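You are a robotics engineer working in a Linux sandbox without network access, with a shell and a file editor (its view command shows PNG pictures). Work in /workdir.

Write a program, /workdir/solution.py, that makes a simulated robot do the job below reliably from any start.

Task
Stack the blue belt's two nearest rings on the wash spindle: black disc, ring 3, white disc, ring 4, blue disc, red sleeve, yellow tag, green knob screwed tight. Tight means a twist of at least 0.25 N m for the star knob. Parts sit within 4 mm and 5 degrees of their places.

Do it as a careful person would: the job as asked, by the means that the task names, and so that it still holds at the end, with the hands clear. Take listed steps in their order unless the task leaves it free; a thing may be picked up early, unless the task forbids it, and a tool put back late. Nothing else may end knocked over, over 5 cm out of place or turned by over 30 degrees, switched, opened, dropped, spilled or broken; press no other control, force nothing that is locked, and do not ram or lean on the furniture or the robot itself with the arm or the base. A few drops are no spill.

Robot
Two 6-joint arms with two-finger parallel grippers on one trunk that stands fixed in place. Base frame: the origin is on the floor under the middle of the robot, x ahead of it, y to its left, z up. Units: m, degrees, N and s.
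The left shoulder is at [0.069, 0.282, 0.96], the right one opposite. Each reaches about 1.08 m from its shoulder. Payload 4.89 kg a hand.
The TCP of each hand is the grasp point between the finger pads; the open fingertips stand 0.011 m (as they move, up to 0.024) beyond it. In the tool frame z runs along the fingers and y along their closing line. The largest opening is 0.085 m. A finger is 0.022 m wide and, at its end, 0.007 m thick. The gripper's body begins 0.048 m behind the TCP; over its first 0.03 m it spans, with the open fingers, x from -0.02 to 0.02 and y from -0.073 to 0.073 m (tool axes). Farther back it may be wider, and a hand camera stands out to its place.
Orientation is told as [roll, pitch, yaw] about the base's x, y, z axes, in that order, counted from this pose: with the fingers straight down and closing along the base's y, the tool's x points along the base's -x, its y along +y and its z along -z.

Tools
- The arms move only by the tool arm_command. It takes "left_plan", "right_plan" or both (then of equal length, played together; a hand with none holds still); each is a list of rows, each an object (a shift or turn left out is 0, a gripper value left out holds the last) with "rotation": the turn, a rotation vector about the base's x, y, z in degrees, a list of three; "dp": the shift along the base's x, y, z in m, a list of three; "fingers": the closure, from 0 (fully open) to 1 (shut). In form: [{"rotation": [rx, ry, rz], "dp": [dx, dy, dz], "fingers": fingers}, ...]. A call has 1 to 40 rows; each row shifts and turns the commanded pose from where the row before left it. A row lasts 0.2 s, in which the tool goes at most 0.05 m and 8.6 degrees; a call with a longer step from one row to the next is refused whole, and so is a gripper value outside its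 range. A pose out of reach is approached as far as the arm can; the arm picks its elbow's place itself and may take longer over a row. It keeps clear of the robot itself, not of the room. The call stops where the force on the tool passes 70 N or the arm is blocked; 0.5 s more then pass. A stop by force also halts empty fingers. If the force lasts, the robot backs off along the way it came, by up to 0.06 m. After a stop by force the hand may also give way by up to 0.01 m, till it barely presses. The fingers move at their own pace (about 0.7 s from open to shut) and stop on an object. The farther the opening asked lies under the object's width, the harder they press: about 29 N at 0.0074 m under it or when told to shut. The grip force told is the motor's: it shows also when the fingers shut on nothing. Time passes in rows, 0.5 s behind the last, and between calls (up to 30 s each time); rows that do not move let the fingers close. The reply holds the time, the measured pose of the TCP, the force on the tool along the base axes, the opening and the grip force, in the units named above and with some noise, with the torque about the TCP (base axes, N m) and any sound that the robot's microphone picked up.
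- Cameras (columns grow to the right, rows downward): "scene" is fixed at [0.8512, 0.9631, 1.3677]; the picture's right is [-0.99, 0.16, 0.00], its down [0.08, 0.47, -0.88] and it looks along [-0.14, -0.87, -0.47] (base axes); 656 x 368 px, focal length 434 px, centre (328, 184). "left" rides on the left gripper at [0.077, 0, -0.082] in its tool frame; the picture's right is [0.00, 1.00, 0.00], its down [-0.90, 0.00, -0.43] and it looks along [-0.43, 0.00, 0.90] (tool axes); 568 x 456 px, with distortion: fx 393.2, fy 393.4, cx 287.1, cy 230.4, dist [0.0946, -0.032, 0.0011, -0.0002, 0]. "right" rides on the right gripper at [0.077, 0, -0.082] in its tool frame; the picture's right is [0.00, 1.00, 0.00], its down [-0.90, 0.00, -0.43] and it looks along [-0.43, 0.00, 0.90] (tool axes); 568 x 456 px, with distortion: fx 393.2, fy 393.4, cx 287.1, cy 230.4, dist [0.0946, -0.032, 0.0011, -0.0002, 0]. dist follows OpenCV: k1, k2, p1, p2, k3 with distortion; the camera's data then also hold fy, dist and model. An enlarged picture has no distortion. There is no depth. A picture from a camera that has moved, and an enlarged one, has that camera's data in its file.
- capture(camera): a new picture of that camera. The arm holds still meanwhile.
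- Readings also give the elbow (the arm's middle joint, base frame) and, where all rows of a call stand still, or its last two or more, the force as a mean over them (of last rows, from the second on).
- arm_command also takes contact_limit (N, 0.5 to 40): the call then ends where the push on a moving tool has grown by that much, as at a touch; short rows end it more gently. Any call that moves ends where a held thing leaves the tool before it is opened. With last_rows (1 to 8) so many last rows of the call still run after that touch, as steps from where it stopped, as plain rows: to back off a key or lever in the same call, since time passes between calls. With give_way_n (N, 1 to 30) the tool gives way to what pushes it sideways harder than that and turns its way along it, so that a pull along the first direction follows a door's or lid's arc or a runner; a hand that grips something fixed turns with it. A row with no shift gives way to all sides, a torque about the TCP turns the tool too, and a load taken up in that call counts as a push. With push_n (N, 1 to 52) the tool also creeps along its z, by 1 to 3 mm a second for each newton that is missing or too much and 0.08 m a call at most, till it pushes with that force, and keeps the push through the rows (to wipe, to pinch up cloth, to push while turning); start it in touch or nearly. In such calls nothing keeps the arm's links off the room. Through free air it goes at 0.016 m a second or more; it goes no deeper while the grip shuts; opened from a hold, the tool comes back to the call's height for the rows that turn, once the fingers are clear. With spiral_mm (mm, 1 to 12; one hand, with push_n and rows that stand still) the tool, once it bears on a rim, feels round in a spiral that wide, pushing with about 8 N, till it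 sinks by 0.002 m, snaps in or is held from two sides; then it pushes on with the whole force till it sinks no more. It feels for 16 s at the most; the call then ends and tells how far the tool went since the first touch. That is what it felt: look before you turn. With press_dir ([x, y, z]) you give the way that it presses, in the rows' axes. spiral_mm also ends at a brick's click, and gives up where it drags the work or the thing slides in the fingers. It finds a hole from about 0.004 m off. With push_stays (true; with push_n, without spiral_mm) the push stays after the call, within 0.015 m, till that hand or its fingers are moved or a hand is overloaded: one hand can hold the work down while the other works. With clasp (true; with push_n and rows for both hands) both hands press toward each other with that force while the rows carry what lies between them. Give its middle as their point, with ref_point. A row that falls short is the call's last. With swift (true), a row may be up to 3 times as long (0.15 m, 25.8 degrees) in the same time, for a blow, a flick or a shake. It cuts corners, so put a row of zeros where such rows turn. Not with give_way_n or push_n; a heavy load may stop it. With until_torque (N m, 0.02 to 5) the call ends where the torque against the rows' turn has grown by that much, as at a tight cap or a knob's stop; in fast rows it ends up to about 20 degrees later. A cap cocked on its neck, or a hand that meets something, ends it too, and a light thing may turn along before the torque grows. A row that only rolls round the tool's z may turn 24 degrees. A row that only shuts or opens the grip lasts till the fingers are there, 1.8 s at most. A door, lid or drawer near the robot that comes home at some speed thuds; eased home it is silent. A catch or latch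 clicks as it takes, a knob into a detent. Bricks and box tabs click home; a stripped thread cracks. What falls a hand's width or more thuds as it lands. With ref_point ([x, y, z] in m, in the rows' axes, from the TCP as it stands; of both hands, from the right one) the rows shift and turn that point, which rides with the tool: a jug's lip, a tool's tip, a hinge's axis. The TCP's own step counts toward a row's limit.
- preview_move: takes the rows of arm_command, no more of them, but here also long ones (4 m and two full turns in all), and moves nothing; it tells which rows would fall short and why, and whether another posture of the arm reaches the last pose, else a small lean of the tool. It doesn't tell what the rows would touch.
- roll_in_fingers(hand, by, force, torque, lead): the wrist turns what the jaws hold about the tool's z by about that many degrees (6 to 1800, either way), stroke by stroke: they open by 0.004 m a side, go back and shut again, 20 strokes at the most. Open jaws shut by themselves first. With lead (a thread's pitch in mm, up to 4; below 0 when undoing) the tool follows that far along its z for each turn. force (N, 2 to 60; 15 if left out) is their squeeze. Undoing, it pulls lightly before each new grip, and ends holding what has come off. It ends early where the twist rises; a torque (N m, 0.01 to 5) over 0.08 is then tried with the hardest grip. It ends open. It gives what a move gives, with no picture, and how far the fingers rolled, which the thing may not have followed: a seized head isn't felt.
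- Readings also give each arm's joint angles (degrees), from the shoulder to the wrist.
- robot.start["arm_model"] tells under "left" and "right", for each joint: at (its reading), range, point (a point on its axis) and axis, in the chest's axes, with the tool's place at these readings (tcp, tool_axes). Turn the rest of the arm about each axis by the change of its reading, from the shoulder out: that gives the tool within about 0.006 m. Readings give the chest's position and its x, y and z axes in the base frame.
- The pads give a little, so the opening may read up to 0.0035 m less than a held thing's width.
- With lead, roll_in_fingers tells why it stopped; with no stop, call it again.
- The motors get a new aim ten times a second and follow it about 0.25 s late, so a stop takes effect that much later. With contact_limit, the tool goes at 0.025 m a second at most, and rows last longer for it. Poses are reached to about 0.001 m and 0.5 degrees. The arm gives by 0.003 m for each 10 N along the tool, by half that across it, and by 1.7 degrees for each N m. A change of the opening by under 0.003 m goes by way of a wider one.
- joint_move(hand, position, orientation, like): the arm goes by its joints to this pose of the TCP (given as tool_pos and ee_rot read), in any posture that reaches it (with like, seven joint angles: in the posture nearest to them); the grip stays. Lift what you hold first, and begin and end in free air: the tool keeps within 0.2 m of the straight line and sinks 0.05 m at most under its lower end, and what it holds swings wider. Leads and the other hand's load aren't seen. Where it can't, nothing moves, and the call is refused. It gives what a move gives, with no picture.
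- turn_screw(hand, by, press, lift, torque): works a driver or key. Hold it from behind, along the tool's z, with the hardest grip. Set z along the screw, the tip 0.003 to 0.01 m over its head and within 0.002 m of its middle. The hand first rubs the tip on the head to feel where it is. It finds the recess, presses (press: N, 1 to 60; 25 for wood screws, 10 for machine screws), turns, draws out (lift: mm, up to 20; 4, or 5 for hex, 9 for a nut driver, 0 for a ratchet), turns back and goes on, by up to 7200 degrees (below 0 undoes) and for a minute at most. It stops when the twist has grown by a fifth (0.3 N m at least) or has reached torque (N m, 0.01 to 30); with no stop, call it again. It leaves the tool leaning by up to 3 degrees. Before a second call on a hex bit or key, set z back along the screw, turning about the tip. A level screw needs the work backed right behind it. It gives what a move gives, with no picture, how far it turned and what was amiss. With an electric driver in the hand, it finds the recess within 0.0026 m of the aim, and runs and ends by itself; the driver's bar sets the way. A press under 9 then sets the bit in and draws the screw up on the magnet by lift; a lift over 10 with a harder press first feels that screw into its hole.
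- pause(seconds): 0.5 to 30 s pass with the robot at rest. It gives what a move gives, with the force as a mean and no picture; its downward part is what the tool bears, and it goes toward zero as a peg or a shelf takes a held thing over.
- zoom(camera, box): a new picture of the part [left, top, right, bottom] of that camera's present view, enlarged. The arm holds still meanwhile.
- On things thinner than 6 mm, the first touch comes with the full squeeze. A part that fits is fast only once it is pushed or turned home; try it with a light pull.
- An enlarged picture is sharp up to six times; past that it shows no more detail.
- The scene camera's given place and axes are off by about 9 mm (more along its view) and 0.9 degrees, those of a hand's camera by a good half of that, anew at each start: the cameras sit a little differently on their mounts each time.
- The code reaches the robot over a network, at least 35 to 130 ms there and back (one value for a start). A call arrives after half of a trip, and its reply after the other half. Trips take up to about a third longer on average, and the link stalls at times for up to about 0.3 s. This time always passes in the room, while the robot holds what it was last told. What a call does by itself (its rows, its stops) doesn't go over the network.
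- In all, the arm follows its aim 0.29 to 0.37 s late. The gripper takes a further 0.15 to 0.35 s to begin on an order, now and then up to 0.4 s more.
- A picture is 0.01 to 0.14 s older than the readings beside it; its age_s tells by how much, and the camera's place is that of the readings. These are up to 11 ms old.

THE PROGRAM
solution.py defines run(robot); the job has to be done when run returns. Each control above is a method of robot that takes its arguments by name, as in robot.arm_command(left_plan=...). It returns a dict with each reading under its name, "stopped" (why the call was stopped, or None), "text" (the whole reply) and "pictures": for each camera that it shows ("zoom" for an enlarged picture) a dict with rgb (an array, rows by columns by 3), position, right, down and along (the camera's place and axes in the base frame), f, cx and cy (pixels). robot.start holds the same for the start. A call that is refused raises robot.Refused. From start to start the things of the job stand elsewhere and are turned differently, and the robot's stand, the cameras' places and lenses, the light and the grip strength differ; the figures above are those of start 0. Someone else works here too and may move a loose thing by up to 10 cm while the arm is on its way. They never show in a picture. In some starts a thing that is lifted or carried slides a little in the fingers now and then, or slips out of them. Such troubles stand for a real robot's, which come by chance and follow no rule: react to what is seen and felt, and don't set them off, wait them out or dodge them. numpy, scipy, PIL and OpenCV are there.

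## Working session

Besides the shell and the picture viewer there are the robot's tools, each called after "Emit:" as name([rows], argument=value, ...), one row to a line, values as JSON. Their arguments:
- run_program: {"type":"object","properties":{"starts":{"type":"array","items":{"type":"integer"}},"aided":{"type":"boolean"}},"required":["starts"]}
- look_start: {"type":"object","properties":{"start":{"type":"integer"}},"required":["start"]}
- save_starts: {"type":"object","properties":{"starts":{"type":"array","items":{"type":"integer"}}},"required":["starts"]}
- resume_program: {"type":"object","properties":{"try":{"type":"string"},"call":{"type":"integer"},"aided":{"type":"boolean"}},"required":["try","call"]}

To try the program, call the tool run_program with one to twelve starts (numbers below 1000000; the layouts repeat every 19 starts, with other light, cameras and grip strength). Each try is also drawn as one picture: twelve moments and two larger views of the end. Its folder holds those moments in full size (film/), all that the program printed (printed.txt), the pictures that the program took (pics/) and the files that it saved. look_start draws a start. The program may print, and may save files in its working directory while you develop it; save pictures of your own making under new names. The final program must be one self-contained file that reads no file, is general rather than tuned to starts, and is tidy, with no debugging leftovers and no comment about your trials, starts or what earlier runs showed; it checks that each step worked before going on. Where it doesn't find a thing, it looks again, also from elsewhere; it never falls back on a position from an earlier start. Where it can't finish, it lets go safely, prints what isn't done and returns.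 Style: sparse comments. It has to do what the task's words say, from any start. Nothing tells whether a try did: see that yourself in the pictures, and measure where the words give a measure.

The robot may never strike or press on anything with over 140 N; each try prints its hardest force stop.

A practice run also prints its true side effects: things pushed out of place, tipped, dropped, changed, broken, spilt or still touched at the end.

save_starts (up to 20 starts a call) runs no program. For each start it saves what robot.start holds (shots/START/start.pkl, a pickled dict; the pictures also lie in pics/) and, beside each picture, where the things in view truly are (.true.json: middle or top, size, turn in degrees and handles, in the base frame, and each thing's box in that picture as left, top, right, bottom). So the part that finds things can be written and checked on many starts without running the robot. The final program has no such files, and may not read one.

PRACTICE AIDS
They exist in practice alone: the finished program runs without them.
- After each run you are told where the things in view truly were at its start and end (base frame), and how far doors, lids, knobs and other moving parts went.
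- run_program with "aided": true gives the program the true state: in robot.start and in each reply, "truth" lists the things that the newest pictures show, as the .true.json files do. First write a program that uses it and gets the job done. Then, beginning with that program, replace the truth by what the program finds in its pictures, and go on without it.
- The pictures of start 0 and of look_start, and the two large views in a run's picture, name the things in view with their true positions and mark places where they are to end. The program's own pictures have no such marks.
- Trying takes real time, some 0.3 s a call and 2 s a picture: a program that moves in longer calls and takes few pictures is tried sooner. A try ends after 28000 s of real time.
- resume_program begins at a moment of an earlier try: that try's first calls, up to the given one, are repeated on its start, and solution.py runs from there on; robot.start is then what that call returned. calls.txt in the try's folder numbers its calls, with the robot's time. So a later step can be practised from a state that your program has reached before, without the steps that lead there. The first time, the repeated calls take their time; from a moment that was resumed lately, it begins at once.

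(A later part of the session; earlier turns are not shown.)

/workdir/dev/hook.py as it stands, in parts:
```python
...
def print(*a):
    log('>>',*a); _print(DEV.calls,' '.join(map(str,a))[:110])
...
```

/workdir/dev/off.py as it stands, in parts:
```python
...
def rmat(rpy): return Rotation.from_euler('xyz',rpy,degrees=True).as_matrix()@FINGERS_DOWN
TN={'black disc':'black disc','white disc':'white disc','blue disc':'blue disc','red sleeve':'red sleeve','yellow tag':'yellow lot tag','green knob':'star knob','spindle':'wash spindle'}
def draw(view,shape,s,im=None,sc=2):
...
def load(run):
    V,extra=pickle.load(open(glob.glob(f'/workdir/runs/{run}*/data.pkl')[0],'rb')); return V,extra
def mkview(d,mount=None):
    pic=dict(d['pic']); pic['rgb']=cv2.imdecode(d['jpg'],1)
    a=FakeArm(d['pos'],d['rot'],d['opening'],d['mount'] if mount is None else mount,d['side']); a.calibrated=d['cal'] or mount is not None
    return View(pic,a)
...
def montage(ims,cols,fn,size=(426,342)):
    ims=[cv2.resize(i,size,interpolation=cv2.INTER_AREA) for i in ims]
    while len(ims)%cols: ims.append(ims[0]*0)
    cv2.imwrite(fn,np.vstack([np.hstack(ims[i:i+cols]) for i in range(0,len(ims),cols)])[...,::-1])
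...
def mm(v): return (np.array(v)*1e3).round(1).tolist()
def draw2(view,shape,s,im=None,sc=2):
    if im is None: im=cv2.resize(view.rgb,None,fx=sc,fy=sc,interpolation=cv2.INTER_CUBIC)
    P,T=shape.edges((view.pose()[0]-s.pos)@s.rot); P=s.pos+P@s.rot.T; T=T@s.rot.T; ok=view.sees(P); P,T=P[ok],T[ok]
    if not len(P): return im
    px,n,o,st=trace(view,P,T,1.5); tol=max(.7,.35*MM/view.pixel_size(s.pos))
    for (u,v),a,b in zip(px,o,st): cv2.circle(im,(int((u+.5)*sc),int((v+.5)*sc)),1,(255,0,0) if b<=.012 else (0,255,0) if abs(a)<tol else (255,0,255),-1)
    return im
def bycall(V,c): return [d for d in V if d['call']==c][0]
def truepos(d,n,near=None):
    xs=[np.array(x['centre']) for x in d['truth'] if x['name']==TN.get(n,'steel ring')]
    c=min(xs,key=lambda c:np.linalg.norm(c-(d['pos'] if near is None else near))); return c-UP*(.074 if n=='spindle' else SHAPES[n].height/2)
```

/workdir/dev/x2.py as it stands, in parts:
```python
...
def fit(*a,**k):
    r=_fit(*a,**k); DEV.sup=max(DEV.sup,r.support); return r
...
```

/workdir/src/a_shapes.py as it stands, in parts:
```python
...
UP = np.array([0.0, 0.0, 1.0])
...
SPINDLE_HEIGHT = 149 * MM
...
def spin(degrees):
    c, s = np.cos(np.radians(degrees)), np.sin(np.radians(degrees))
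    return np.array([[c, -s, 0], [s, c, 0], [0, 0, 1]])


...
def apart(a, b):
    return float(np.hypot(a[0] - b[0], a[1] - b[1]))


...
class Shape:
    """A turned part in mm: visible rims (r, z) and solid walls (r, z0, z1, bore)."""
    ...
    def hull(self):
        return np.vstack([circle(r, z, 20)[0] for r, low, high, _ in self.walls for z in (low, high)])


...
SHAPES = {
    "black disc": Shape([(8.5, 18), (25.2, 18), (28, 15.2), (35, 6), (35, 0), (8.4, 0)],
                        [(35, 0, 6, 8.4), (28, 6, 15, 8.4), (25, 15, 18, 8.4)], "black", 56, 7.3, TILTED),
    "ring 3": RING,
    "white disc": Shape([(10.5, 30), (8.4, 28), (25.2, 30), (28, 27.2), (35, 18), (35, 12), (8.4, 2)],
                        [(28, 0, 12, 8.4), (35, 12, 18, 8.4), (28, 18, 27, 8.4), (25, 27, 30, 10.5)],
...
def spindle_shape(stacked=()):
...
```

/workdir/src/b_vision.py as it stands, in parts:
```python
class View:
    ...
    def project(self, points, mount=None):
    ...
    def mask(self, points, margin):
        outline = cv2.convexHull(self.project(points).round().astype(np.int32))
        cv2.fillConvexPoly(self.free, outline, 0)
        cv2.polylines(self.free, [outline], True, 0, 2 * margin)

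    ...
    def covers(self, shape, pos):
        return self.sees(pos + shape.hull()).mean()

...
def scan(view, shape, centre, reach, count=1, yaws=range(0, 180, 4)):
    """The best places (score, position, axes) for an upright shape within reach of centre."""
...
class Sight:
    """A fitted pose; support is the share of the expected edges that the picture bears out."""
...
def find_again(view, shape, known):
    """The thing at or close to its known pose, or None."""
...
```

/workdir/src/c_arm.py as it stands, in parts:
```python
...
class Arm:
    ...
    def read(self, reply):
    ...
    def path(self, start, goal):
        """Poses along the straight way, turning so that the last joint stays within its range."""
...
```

View /tmp/m.png

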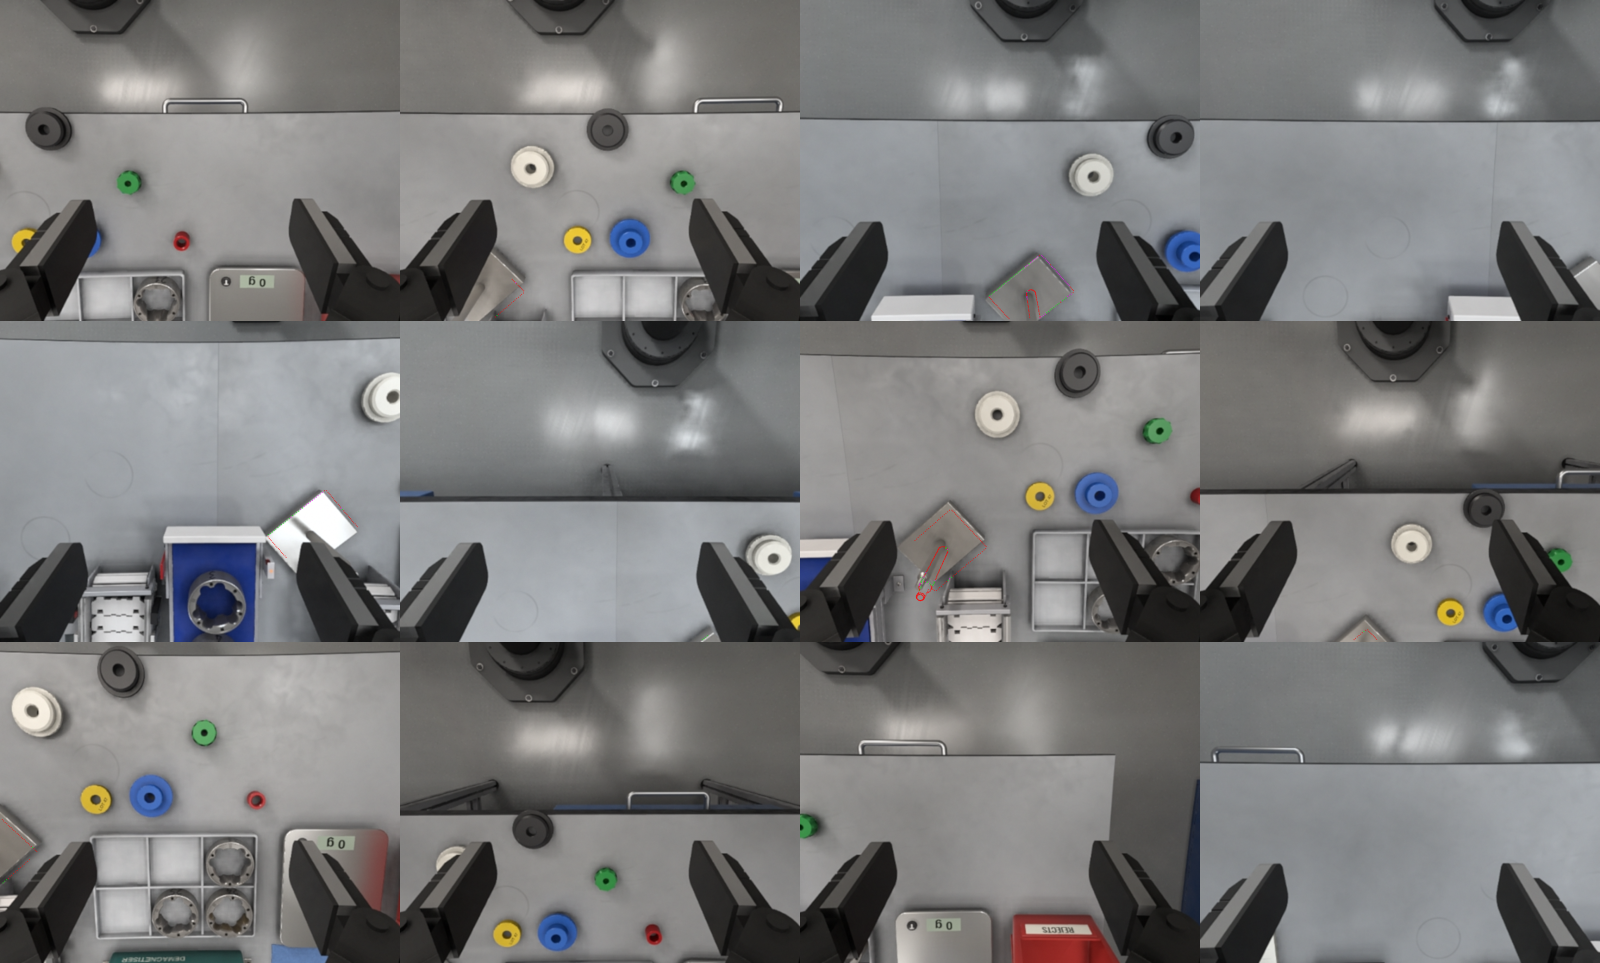

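```bash
cd /workdir; cat > dev/t21.py <<'E'
exec(open('dev/off.py').read())
V,ex=load('016_start22')
sh=spindle_shape(()); tp=np.array([.829,-.049,.8])
for call,t in((22,(.75,.03)),(13,(.6,-.1)),(17,(.75,-.23))):
    v=mkview(bycall(V,call)); t=np.r_[t,.8]
    t0=time.time(); r=scan(v,sh,t,0.3,14); print(call,time.time()-t0)
    for sc,p,R in r:
        s=fit(v,sh,p,R,(5,5,10,0,0,3))
        print('   ',round(float(sc),2),p.round(3),'sup %.2f'%s.support,'cov %.2f'%v.covers(sh,s.pos),'<<<' if apart(p,tp)<.02 else '')
E
python3 dev/t21.py
```

```text
22 1.609433650970459
    0.54 [0.931 0.163 0.8  ] sup 0.54 cov 0.25 
    0.53 [0.84  0.162 0.8  ] sup 0.41 cov 0.71 
    0.52 [0.945 0.148 0.8  ] sup 0.53 cov 0.25 
    0.51 [0.915 0.148 0.8  ] sup 0.42 cov 0.25 
    0.5 [0.856 0.148 0.8  ] sup 0.35 cov 1.00 
    0.45 [0.931 0.125 0.8  ] sup 0.35 cov 0.25 
    0.44 [0.826 0.146 0.8  ] sup 0.29 cov 1.00 
    0.42 [ 0.814 -0.053  0.8  ] sup 0.41 cov 0.66 <<<
    0.42 [0.841 0.127 0.8  ] sup 0.24 cov 1.00 
    0.34 [ 0.893 -0.008  0.8  ] sup 0.32 cov 0.75 
    0.34 [0.586 0.055 0.8  ] sup 0.21 cov 1.00 
    0.34 [0.894 0.148 0.8  ] sup 0.33 cov 0.75 
    0.34 [ 0.586 -0.149  0.8  ] sup 0.18 cov 1.00 
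    0.34 [0.957 0.003 0.8  ] sup 0.32 cov 0.25 
13 1.6028215885162354
    0.46 [ 0.832 -0.054  0.8  ] sup 0.87 cov 0.25 <<<
    0.36 [0.592 0.046 0.8  ] sup 0.14 cov 1.00 
    0.35 [ 0.473 -0.078  0.8  ] sup 0.19 cov 1.00 
    0.34 [ 0.834 -0.033  0.8  ] sup 0.35 cov 0.25 <<<
    0.33 [ 0.592 -0.248  0.8  ] sup 0.20 cov 1.00 
    0.33 [ 0.593 -0.159  0.8  ] sup 0.19 cov 1.00 
    0.32 [ 0.473 -0.055  0.8  ] sup 0.17 cov 1.00 
    0.3 [0.592 0.082 0.8  ] sup 0.14 cov 1.00 
    0.3 [ 0.473 -0.103  0.8  ] sup 0.14 cov 1.00 
    0.3 [0.592 0.025 0.8  ] sup 0.25 cov 1.00 
    0.3 [ 0.576 -0.262  0.8  ] sup 0.20 cov 1.00 
    0.29 [ 0.876 -0.209  0.8  ] sup 0.23 cov 0.11 
    0.29 [0.487 0.004 0.8  ] sup 0.13 cov 1.00 
    0.28 [ 0.891 -0.195  0.8  ] sup 0.22 cov 0.00 
17 1.6184628009796143
    0.54 [ 0.831 -0.054  0.8  ] sup 0.48 cov 0.00 <<<
    0.46 [ 0.908 -0.237  0.8  ] sup 0.35 cov 1.00 
    0.42 [ 0.816 -0.068  0.8  ] sup 0.27 cov 0.00 
    0.41 [ 0.891 -0.222  0.8  ] sup 0.31 cov 1.00 
    0.41 [ 0.907 -0.188  0.8  ] sup 0.24 cov 1.00 
    0.41 [ 0.957 -0.222  0.8  ] sup 0.30 cov 0.25 
    0.39 [ 0.89  -0.201  0.8  ] sup 0.33 cov 1.00 
    0.38 [ 0.956 -0.201  0.8  ] sup 0.26 cov 0.25 
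    0.36 [ 0.936 -0.222  0.8  ] sup 0.25 cov 0.45 
    0.36 [ 0.833 -0.033  0.8  ] sup 0.33 cov 0.00 <<<
    0.36 [ 0.935 -0.201  0.8  ] sup 0.29 cov 0.57 
    0.35 [ 0.597 -0.163  0.8  ] sup 0.19 cov 1.00 
    0.35 [ 0.96  -0.342  0.8  ] sup 0.41 cov 0.25 
    0.35 [ 0.959 -0.38   0.8  ] sup 0.28 cov 0.25 
```

```bash
cd /workdir; grep -h -B7 -A3 "MOVED {'spindle" runs/015_start7/log.txt | cut -c1-200; grep -H "MOVED\|Trying" runs/01[2-6]*/log.txt | cut -c1-170 | grep -v "left the tool"; cat > dev/t22.py <<'E'
exec(open('dev/off.py').read())
import os
rng=np.random.default_rng(0)
for run in sorted(glob.glob('runs/01[56]*')):
    V,ex=load(os.path.basename(run)+'/../'+os.path.basename(run)) if False else pickle.load(open(run+'/data.pkl','rb'))
    out=[];seen=set()
    for d in V:
        if d['tag'].startswith('hover') and d['tag'] not in seen:
            seen.add(d['tag']); n=d['tag'][6:]; st=tuple(list(SHAPES)[:list(SHAPES).index(n)])
            v=mkview(d); sp=[x for x in d['truth'] if x['name']=='wash spindle']
            if not sp: out.append('  none   '); continue
            p=np.r_[sp[0]['centre'][:2],ex['bench']]; R=spin(sp[0]['yaw']); sh=spindle_shape(st)
            v.mask(p+UP*(SPINDLE_HEIGHT+.008)+SHAPES[n].hull(),3)
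            f=lambda q:fit(v,sh,q,R,(1,1,.3,0,0,1),widths=(3,2,1.5)).support
            bad=max(f(p+spin(rng.uniform(0,360))@[rng.uniform(.02,.1),0,0]) for _ in range(6))
            out.append('%.2f/%.2f'%(f(p),bad))
    print(run[5:].ljust(12),*out)
E
python3 dev/t22.py
```

```text
[30 66] cal left 34 res 0.11 [-7.6, 0.4, -15.7, -3.5, 4.3, -6.9] bench 0.8001
[30 66] cal left 35 res 0.12 [-7.6, 0.3, -15.7, -3.7, 4.3, -6.7] bench 0.8000
[47 98] cal right 19 res 0.09 [1.2, -3.0, -1.9, -0.8, 0.2, 2.3] bench 0.7992
[47 98] cal right 18 res 0.09 [0.9, -3.1, -2.2, -1.0, 1.1, 2.6] bench 0.7994
[52 107] rings [[850.7, -203.1, 879.4], [977.1, -204.9, 879.4]] belt [765.9, -208.8, 879.4]
[52 107] TAKE black disc left 45 135 115 relay None
[56 118]   MOVED {'spindle': ([7.8, -7.8, 0.0], 'err [-9.3, 8.0, -0.1] tilt 0')}
[56 118]   took False err [-0.8, 0.6, -0.6] tilt 0 0.0723 [-0.8, 0.7, 1.2]
[56 118] TAKE black disc left 45 140 120 relay None
[59 123]   MOVED {'spindle': ([9.0, -9.2, 0.0], 'err [-0.3, -1.3, -0.1] tilt 0')}
[59 123]   took False err [-0.8, 0.6, -0.6] tilt 0 0.0723 [-0.3, -0.7, -0.1]
[59 123] TAKE black disc left 45 140 120 relay None
[66 140]   took True err [-0.8, 0.1, -0.6] tilt 0 0.0559 [-0.3, 0.5, 0.8]
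runs/012_start10/log.txt:[110 238] >> Trying again: the white disc is not where it was.
runs/012_start10/log.txt:[170 374] >> Trying again: the ring 4 is not seen in its place.
runs/012_start10/log.txt:[192 423] >> Trying again: the spindle is not where it was.
runs/012_start10/log.txt:[298 653] >> Trying again: the spindle is not where it was.
runs/012_start10/log.txt:[328 730] >> Trying again: the spindle is not where it was.
runs/012_start13/log.txt:[199 414] >> Trying again: the red sleeve met no seat.
runs/012_start13/log.txt:[212 442]   MOVED {'spindle': ([2.6, -5.4, 0.0], 'err [0.7, -0.1, -0.4] tilt 0')}
runs/012_start13/log.txt:[325 627] >> Trying again: the yellow tag would not go down the spindle.
runs/012_start18/log.txt:[202 395] >> Trying again: the ring 4 met no seat.
runs/012_start18/log.txt:[205 407] >> Trying again: the right hand did not arrive.
runs/012_start18/log.txt:[207 410] >> Trying again: the right hand did not arrive.
runs/012_start18/log.txt:[209 413] >> Trying again: the right hand did not arrive.
runs/012_start18/log.txt:[211 417] >> Trying again: the right hand did not arrive.
runs/012_start18/log.txt:[213 421] >> Trying again: the right hand did not arrive.
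runs/012_start18/log.txt:[215 424] >> Trying again: the right hand did not arrive.
runs/012_start18/log.txt:[217 427] >> Trying again: the right hand did not arrive.
runs/012_start18/log.txt:[219 431] >> Trying again: the right hand did not arrive.
runs/012_start18/log.txt:[221 435] >> Trying again: the right hand did not arrive.
runs/012_start18/log.txt:[223 438] >> Trying again: the right hand did not arrive.
runs/012_start18/log.txt:[225 441] >> Trying again: the right hand did not arrive.
runs/012_start3/log.txt:[176 394] >> Trying again: the blue disc met no seat.
runs/015_start12/log.txt:[160 346]   MOVED {'ring 4': ([-83.4, 31.8, -0.0], 'err [-0.5, -0.1, -0.7] tilt 0')}
runs/015_start18/log.txt:[242 517]   MOVED {'yellow tag': ([11.4, -25.1, -0.0], 'err [-0.4, 0.6, -0.6] tilt 0')}
runs/015_start4/log.txt:[97 198]   MOVED {'ring 3': ([9.4, -1.8, 0.0], 'err [-0.1, 0.6, -0.5] tilt 0')}
runs/015_start4/log.txt:[276 586]   MOVED {'green knob': ([-12.7, 16.0, 0.0], 'err [1.0, 0.1, -0.6] tilt 0')}
runs/015_start7/log.txt:[56 118]   MOVED {'spindle': ([7.8, -7.8, 0.0], 'err [-9.3, 8.0, -0.1] tilt 0')}
runs/015_start7/log.txt:[59 123]   MOVED {'spindle': ([9.0, -9.2, 0.0], 'err [-0.3, -1.3, -0.1] tilt 0')}
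runs/016_start15/log.txt:[178 393] >> Trying again: the blue disc did not come free.
runs/016_start15/log.txt:[242 556] >> Trying again: the yellow tag is not where it was.
runs/016_start15/log.txt:[248 568]   MOVED {'yellow tag': ([17.1, -72.6, -0.0], 'err [0.8, 0.0, -0.6] tilt 0')}
runs/016_start19/log.txt:[81 181] >> Trying again: the black disc is not seen in its place.
runs/016_start9/log.txt:[83 198] >> Trying again: the black disc is not seen in its place.
runs/016_start9/log.txt:[88 211]   MOVED {'spindle': ([-5.0, 2.0, 0.0], 'err [-0.2, -0.6, -0.4] tilt 0')}
runs/016_start9/log.txt:[178 423] >> Trying again: the blue disc is not where it was.
runs/016_start9/log.txt:[191 450]   MOVED {'blue disc': ([-49.8, 19.8, -0.0], 'err [-0.3, 0.4, -1.2] tilt 0')}
015_start1   0.00/0.11 0.00/0.11 0.00/0.04 0.00/0.05 0.00/0.07 0.40/0.06 0.28/0.03 0.47/0.11
015_start12  0.00/0.04 0.00/0.00 0.00/0.02 0.00/0.04 0.14/0.01 0.25/0.08 0.35/0.09 0.50/0.10
015_start17  0.00/0.01 0.00/0.00 0.00/0.00 0.00/0.00 0.00/0.02 0.31/0.08 0.21/0.06 0.57/0.07
015_start18  0.00/0.07 0.00/0.17 0.00/0.05 0.00/0.16 0.00/0.08 0.26/0.11 0.22/0.08 0.56/0.17
015_start2   0.00/0.05 0.00/0.11 0.00/0.06 0.00/0.00 0.00/0.04 0.27/0.07 0.20/0.09 0.41/0.13
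015_start4   0.00/0.03 0.00/0.02 0.00/0.01 0.00/0.00 0.00/0.02 0.24/0.06 0.25/0.11 0.44/0.13
015_start7   0.00/0.02 0.00/0.00 0.00/0.02 0.00/0.00 0.00/0.06 0.39/0.09 0.29/0.05 0.58/0.13
015_start8   0.00/0.00 0.00/0.02 0.00/0.02 0.00/0.09 0.00/0.08 0.32/0.07 0.26/0.10 0.61/0.14
016_start11  0.00/0.01 0.00/0.00 0.00/0.06 0.00/0.00 0.00/0.05 0.51/0.08 0.18/0.05 0.60/0.15
016_start14  0.00/0.09 0.00/0.00 0.00/0.00 0.00/0.01 0.00/0.01 0.47/0.05 0.20/0.04 0.64/0.16
016_start15  0.00/0.01 0.00/0.02 0.00/0.05 0.00/0.08 0.00/0.05 0.14/0.04 0.17/0.04 0.61/0.08
016_start16  0.00/0.07 0.00/0.06 0.00/0.01 0.00/0.02 0.00/0.02 0.33/0.04 0.25/0.08 0.53/0.13
016_start19  0.00/0.01
016_start22 
016_start29  0.00/0.05 0.00/0.02 0.00/0.04 0.00/0.00 0.00/0.02 0.30/0.05 0.22/0.04 0.50/0.15
016_start32  0.00/0.07 0.00/0.04 0.00/0.00 0.00/0.00 0.00/0.01 0.31/0.10 0.16/0.03 0.61/0.15
016_start37  0.00/0.17 0.00/0.08 0.00/0.17 0.00/0.18 0.00/0.13 0.36/0.16 0.30/0.13 0.63/0.17
016_start5   0.00/0.01 0.00/0.02 0.00/0.05 0.00/0.00 0.00/0.04 0.26/0.09 0.16/0.05 0.39/0.15
016_start6   0.00/0.00 0.00/0.00 0.00/0.04 0.00/0.00 0.00/0.04 0.24/0.05 0.26/0.06 0.64/0.16
016_start9   0.00/0.11 0.00/0.05 0.00/0.13 0.00/0.02 0.00/0.00 0.35/0.10 0.17/0.04 0.50/0.10
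```

```bash
cd /workdir; cat > dev/t23.py <<'E'
exec(open('dev/off.py').read())
rng=np.random.default_rng(0); ims=[]
for run in sorted(glob.glob('runs/01[56]*')):
    V,ex=pickle.load(open(run+'/data.pkl','rb'))
    for d in [d for d in V if d['tag']=='hover black disc'][1:]:
        v=mkview(d); sp=[x for x in d['truth'] if x['name']=='wash spindle']
        p=np.r_[sp[0]['centre'][:2],ex['bench']]; R=spin(sp[0]['yaw']); sh=spindle_shape(())
        b=truepos(d,'black disc'); v.mask(b+SHAPES['black disc'].hull(),3)
        f=lambda q:(lambda s:s.support if s else 0)(find_again(v,sh,Sight(q,R)))
        g=lambda q:fit(v,sh,q,R,(3,3,.3,0,0,2),widths=(12,8,5,3,2,1.5))
        bad=max(g(p+spin(rng.uniform(0,360))@[rng.uniform(.03,.1),0,0]).support for _ in range(10))
        s=g(p+[.002,0,0]); print(run,d['call'],round(b[2]-.8,3),'%.2f %.2f bad %.2f'%(f(p),s.support,bad),mm(s.pos-p)); ims.append(draw2(v,sh,s))
montage(ims[:6],3,'/tmp/m.png',(426,342))
E
python3 dev/t23.py
```

```text
runs/015_start1 71 0.045 0.00 0.16 bad 0.16 [1.5, -0.1, 0.1]
runs/015_start12 76 0.045 0.00 0.29 bad 0.04 [-0.0, -0.4, -0.0]
runs/015_start17 78 0.045 0.00 0.30 bad 0.07 [-0.1, 0.7, -0.0]
runs/015_start7 75 0.045 0.00 0.30 bad 0.08 [-0.6, -0.2, -0.0]
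runs/015_start8 79 0.045 0.48 0.49 bad 0.11 [1.0, -0.4, 0.0]
runs/016_start14 67 0.046 0.41 0.31 bad 0.11 [0.9, 0.2, 0.0]
runs/016_start16 76 0.046 0.40 0.40 bad 0.04 [0.9, -0.4, 0.0]
runs/016_start29 75 0.045 0.42 0.32 bad 0.13 [1.0, 0.9, -0.0]
runs/016_start37 77 0.046 0.38 0.38 bad 0.12 [-0.4, -0.5, -0.0]
runs/016_start5 72 0.046 0.00 0.27 bad 0.04 [0.7, -0.6, -0.1]
runs/016_start6 73 0.046 0.00 0.28 bad 0.06 [0.6, -0.9, -0.0]
runs/016_start9 73 0.046 0.44 0.44 bad 0.04 [0.0, -0.8, -0.0]
```

View /tmp/m.png

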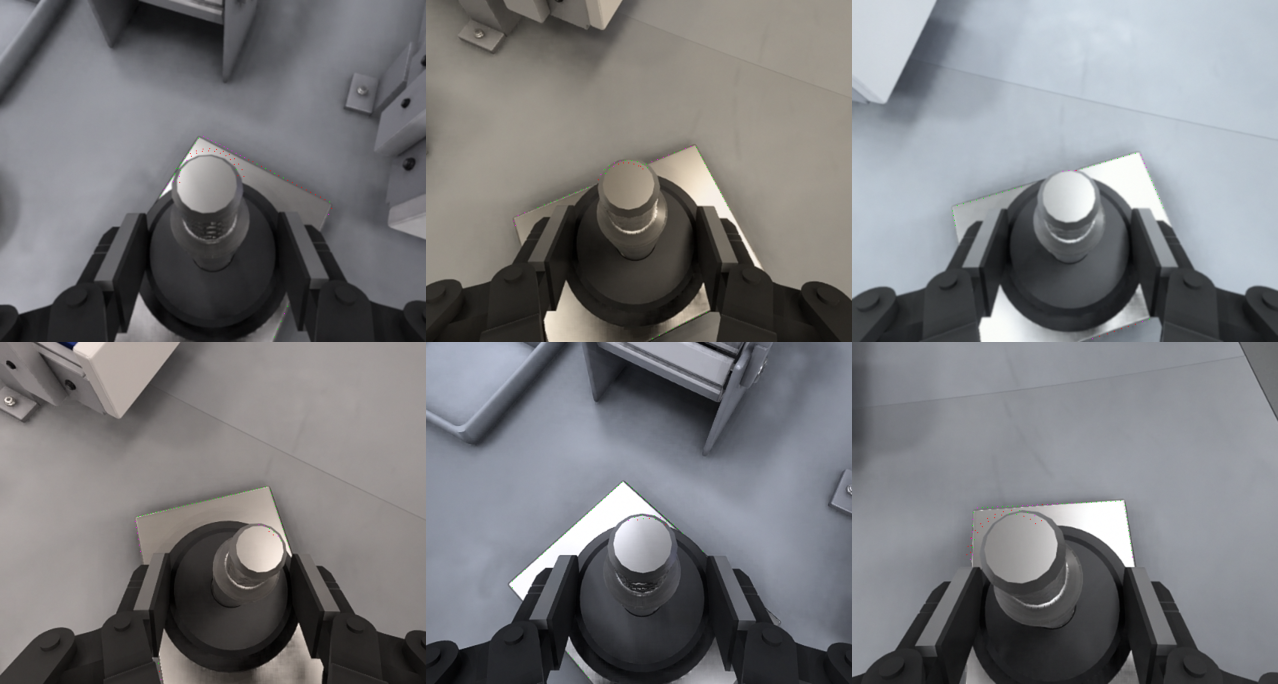

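```bash
cd /workdir; cat > dev/t24.py <<'E'
exec(open('dev/off.py').read())
ims=[]
TIP=Shape([(4,149),(5,147.6)],[(4.9,140,148,0)])
for run in sorted(glob.glob('runs/01[56]*')):
    V,ex=pickle.load(open(run+'/data.pkl','rb')); out=[]
    hv=[d for d in V if d['tag']=='hover black disc']
    for d in hv:
        v=mkview(d); p=truepos(d,'spindle'); p[2]=ex['bench']
        s=fit(v,TIP,p+[.001,.0005,0],np.eye(3),(2,2,.5,0,0,0),widths=(6,4,3,2,1.5)); out.append('%.2f'%s.support)
        if d is hv[0]:
            im=draw2(v,TIP,s,sc=4); u,w=(v.project(p+UP*.149)*4).astype(int); ims.append(im[w-200:w+200,u-200:u+200])
    for d in [d for d in V if d['tag']=='stage black disc'][:1]:
        v=mkview(d); p=truepos(d,'black disc')+UP*(.021-.149)
        out.append('absent %.2f'%max(fit(v,TIP,p+[a,b,0],np.eye(3),(2,2,.5,0,0,0),widths=(6,4,3,2,1.5)).support for a,b in((0,0),(.001,.001),(-.001,0))))
    print(run,*out)
montage(ims[:12],6,'/tmp/m.png',(200,200))
E
python3 dev/t24.py
```

```text
runs/015_start1 0.37 0.19 absent 0.10
runs/015_start12 0.35 0.12 absent 0.10
runs/015_start17 0.53 0.24 absent 0.10
runs/015_start18 0.37 absent 0.10
runs/015_start2 0.40 absent 0.13
runs/015_start4 0.62 absent 0.10
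runs/015_start7 0.43 0.22 absent 0.13
runs/015_start8 0.72 0.72 absent 0.07
runs/016_start11 0.60 absent 0.10
runs/016_start14 0.23 0.17 absent 0.10
runs/016_start15 0.78 absent 0.12
runs/016_start16 0.57 0.13 absent 0.13
runs/016_start19 0.50 absent 0.10
runs/016_start22
runs/016_start29 0.45 0.20 absent 0.10
runs/016_start32 0.30 absent 0.12
runs/016_start37 0.40 0.22 absent 0.12
runs/016_start5 0.72 0.36 absent 0.10
runs/016_start6 0.38 0.14 absent 0.10
runs/016_start9 0.37 0.22 absent 0.12
```

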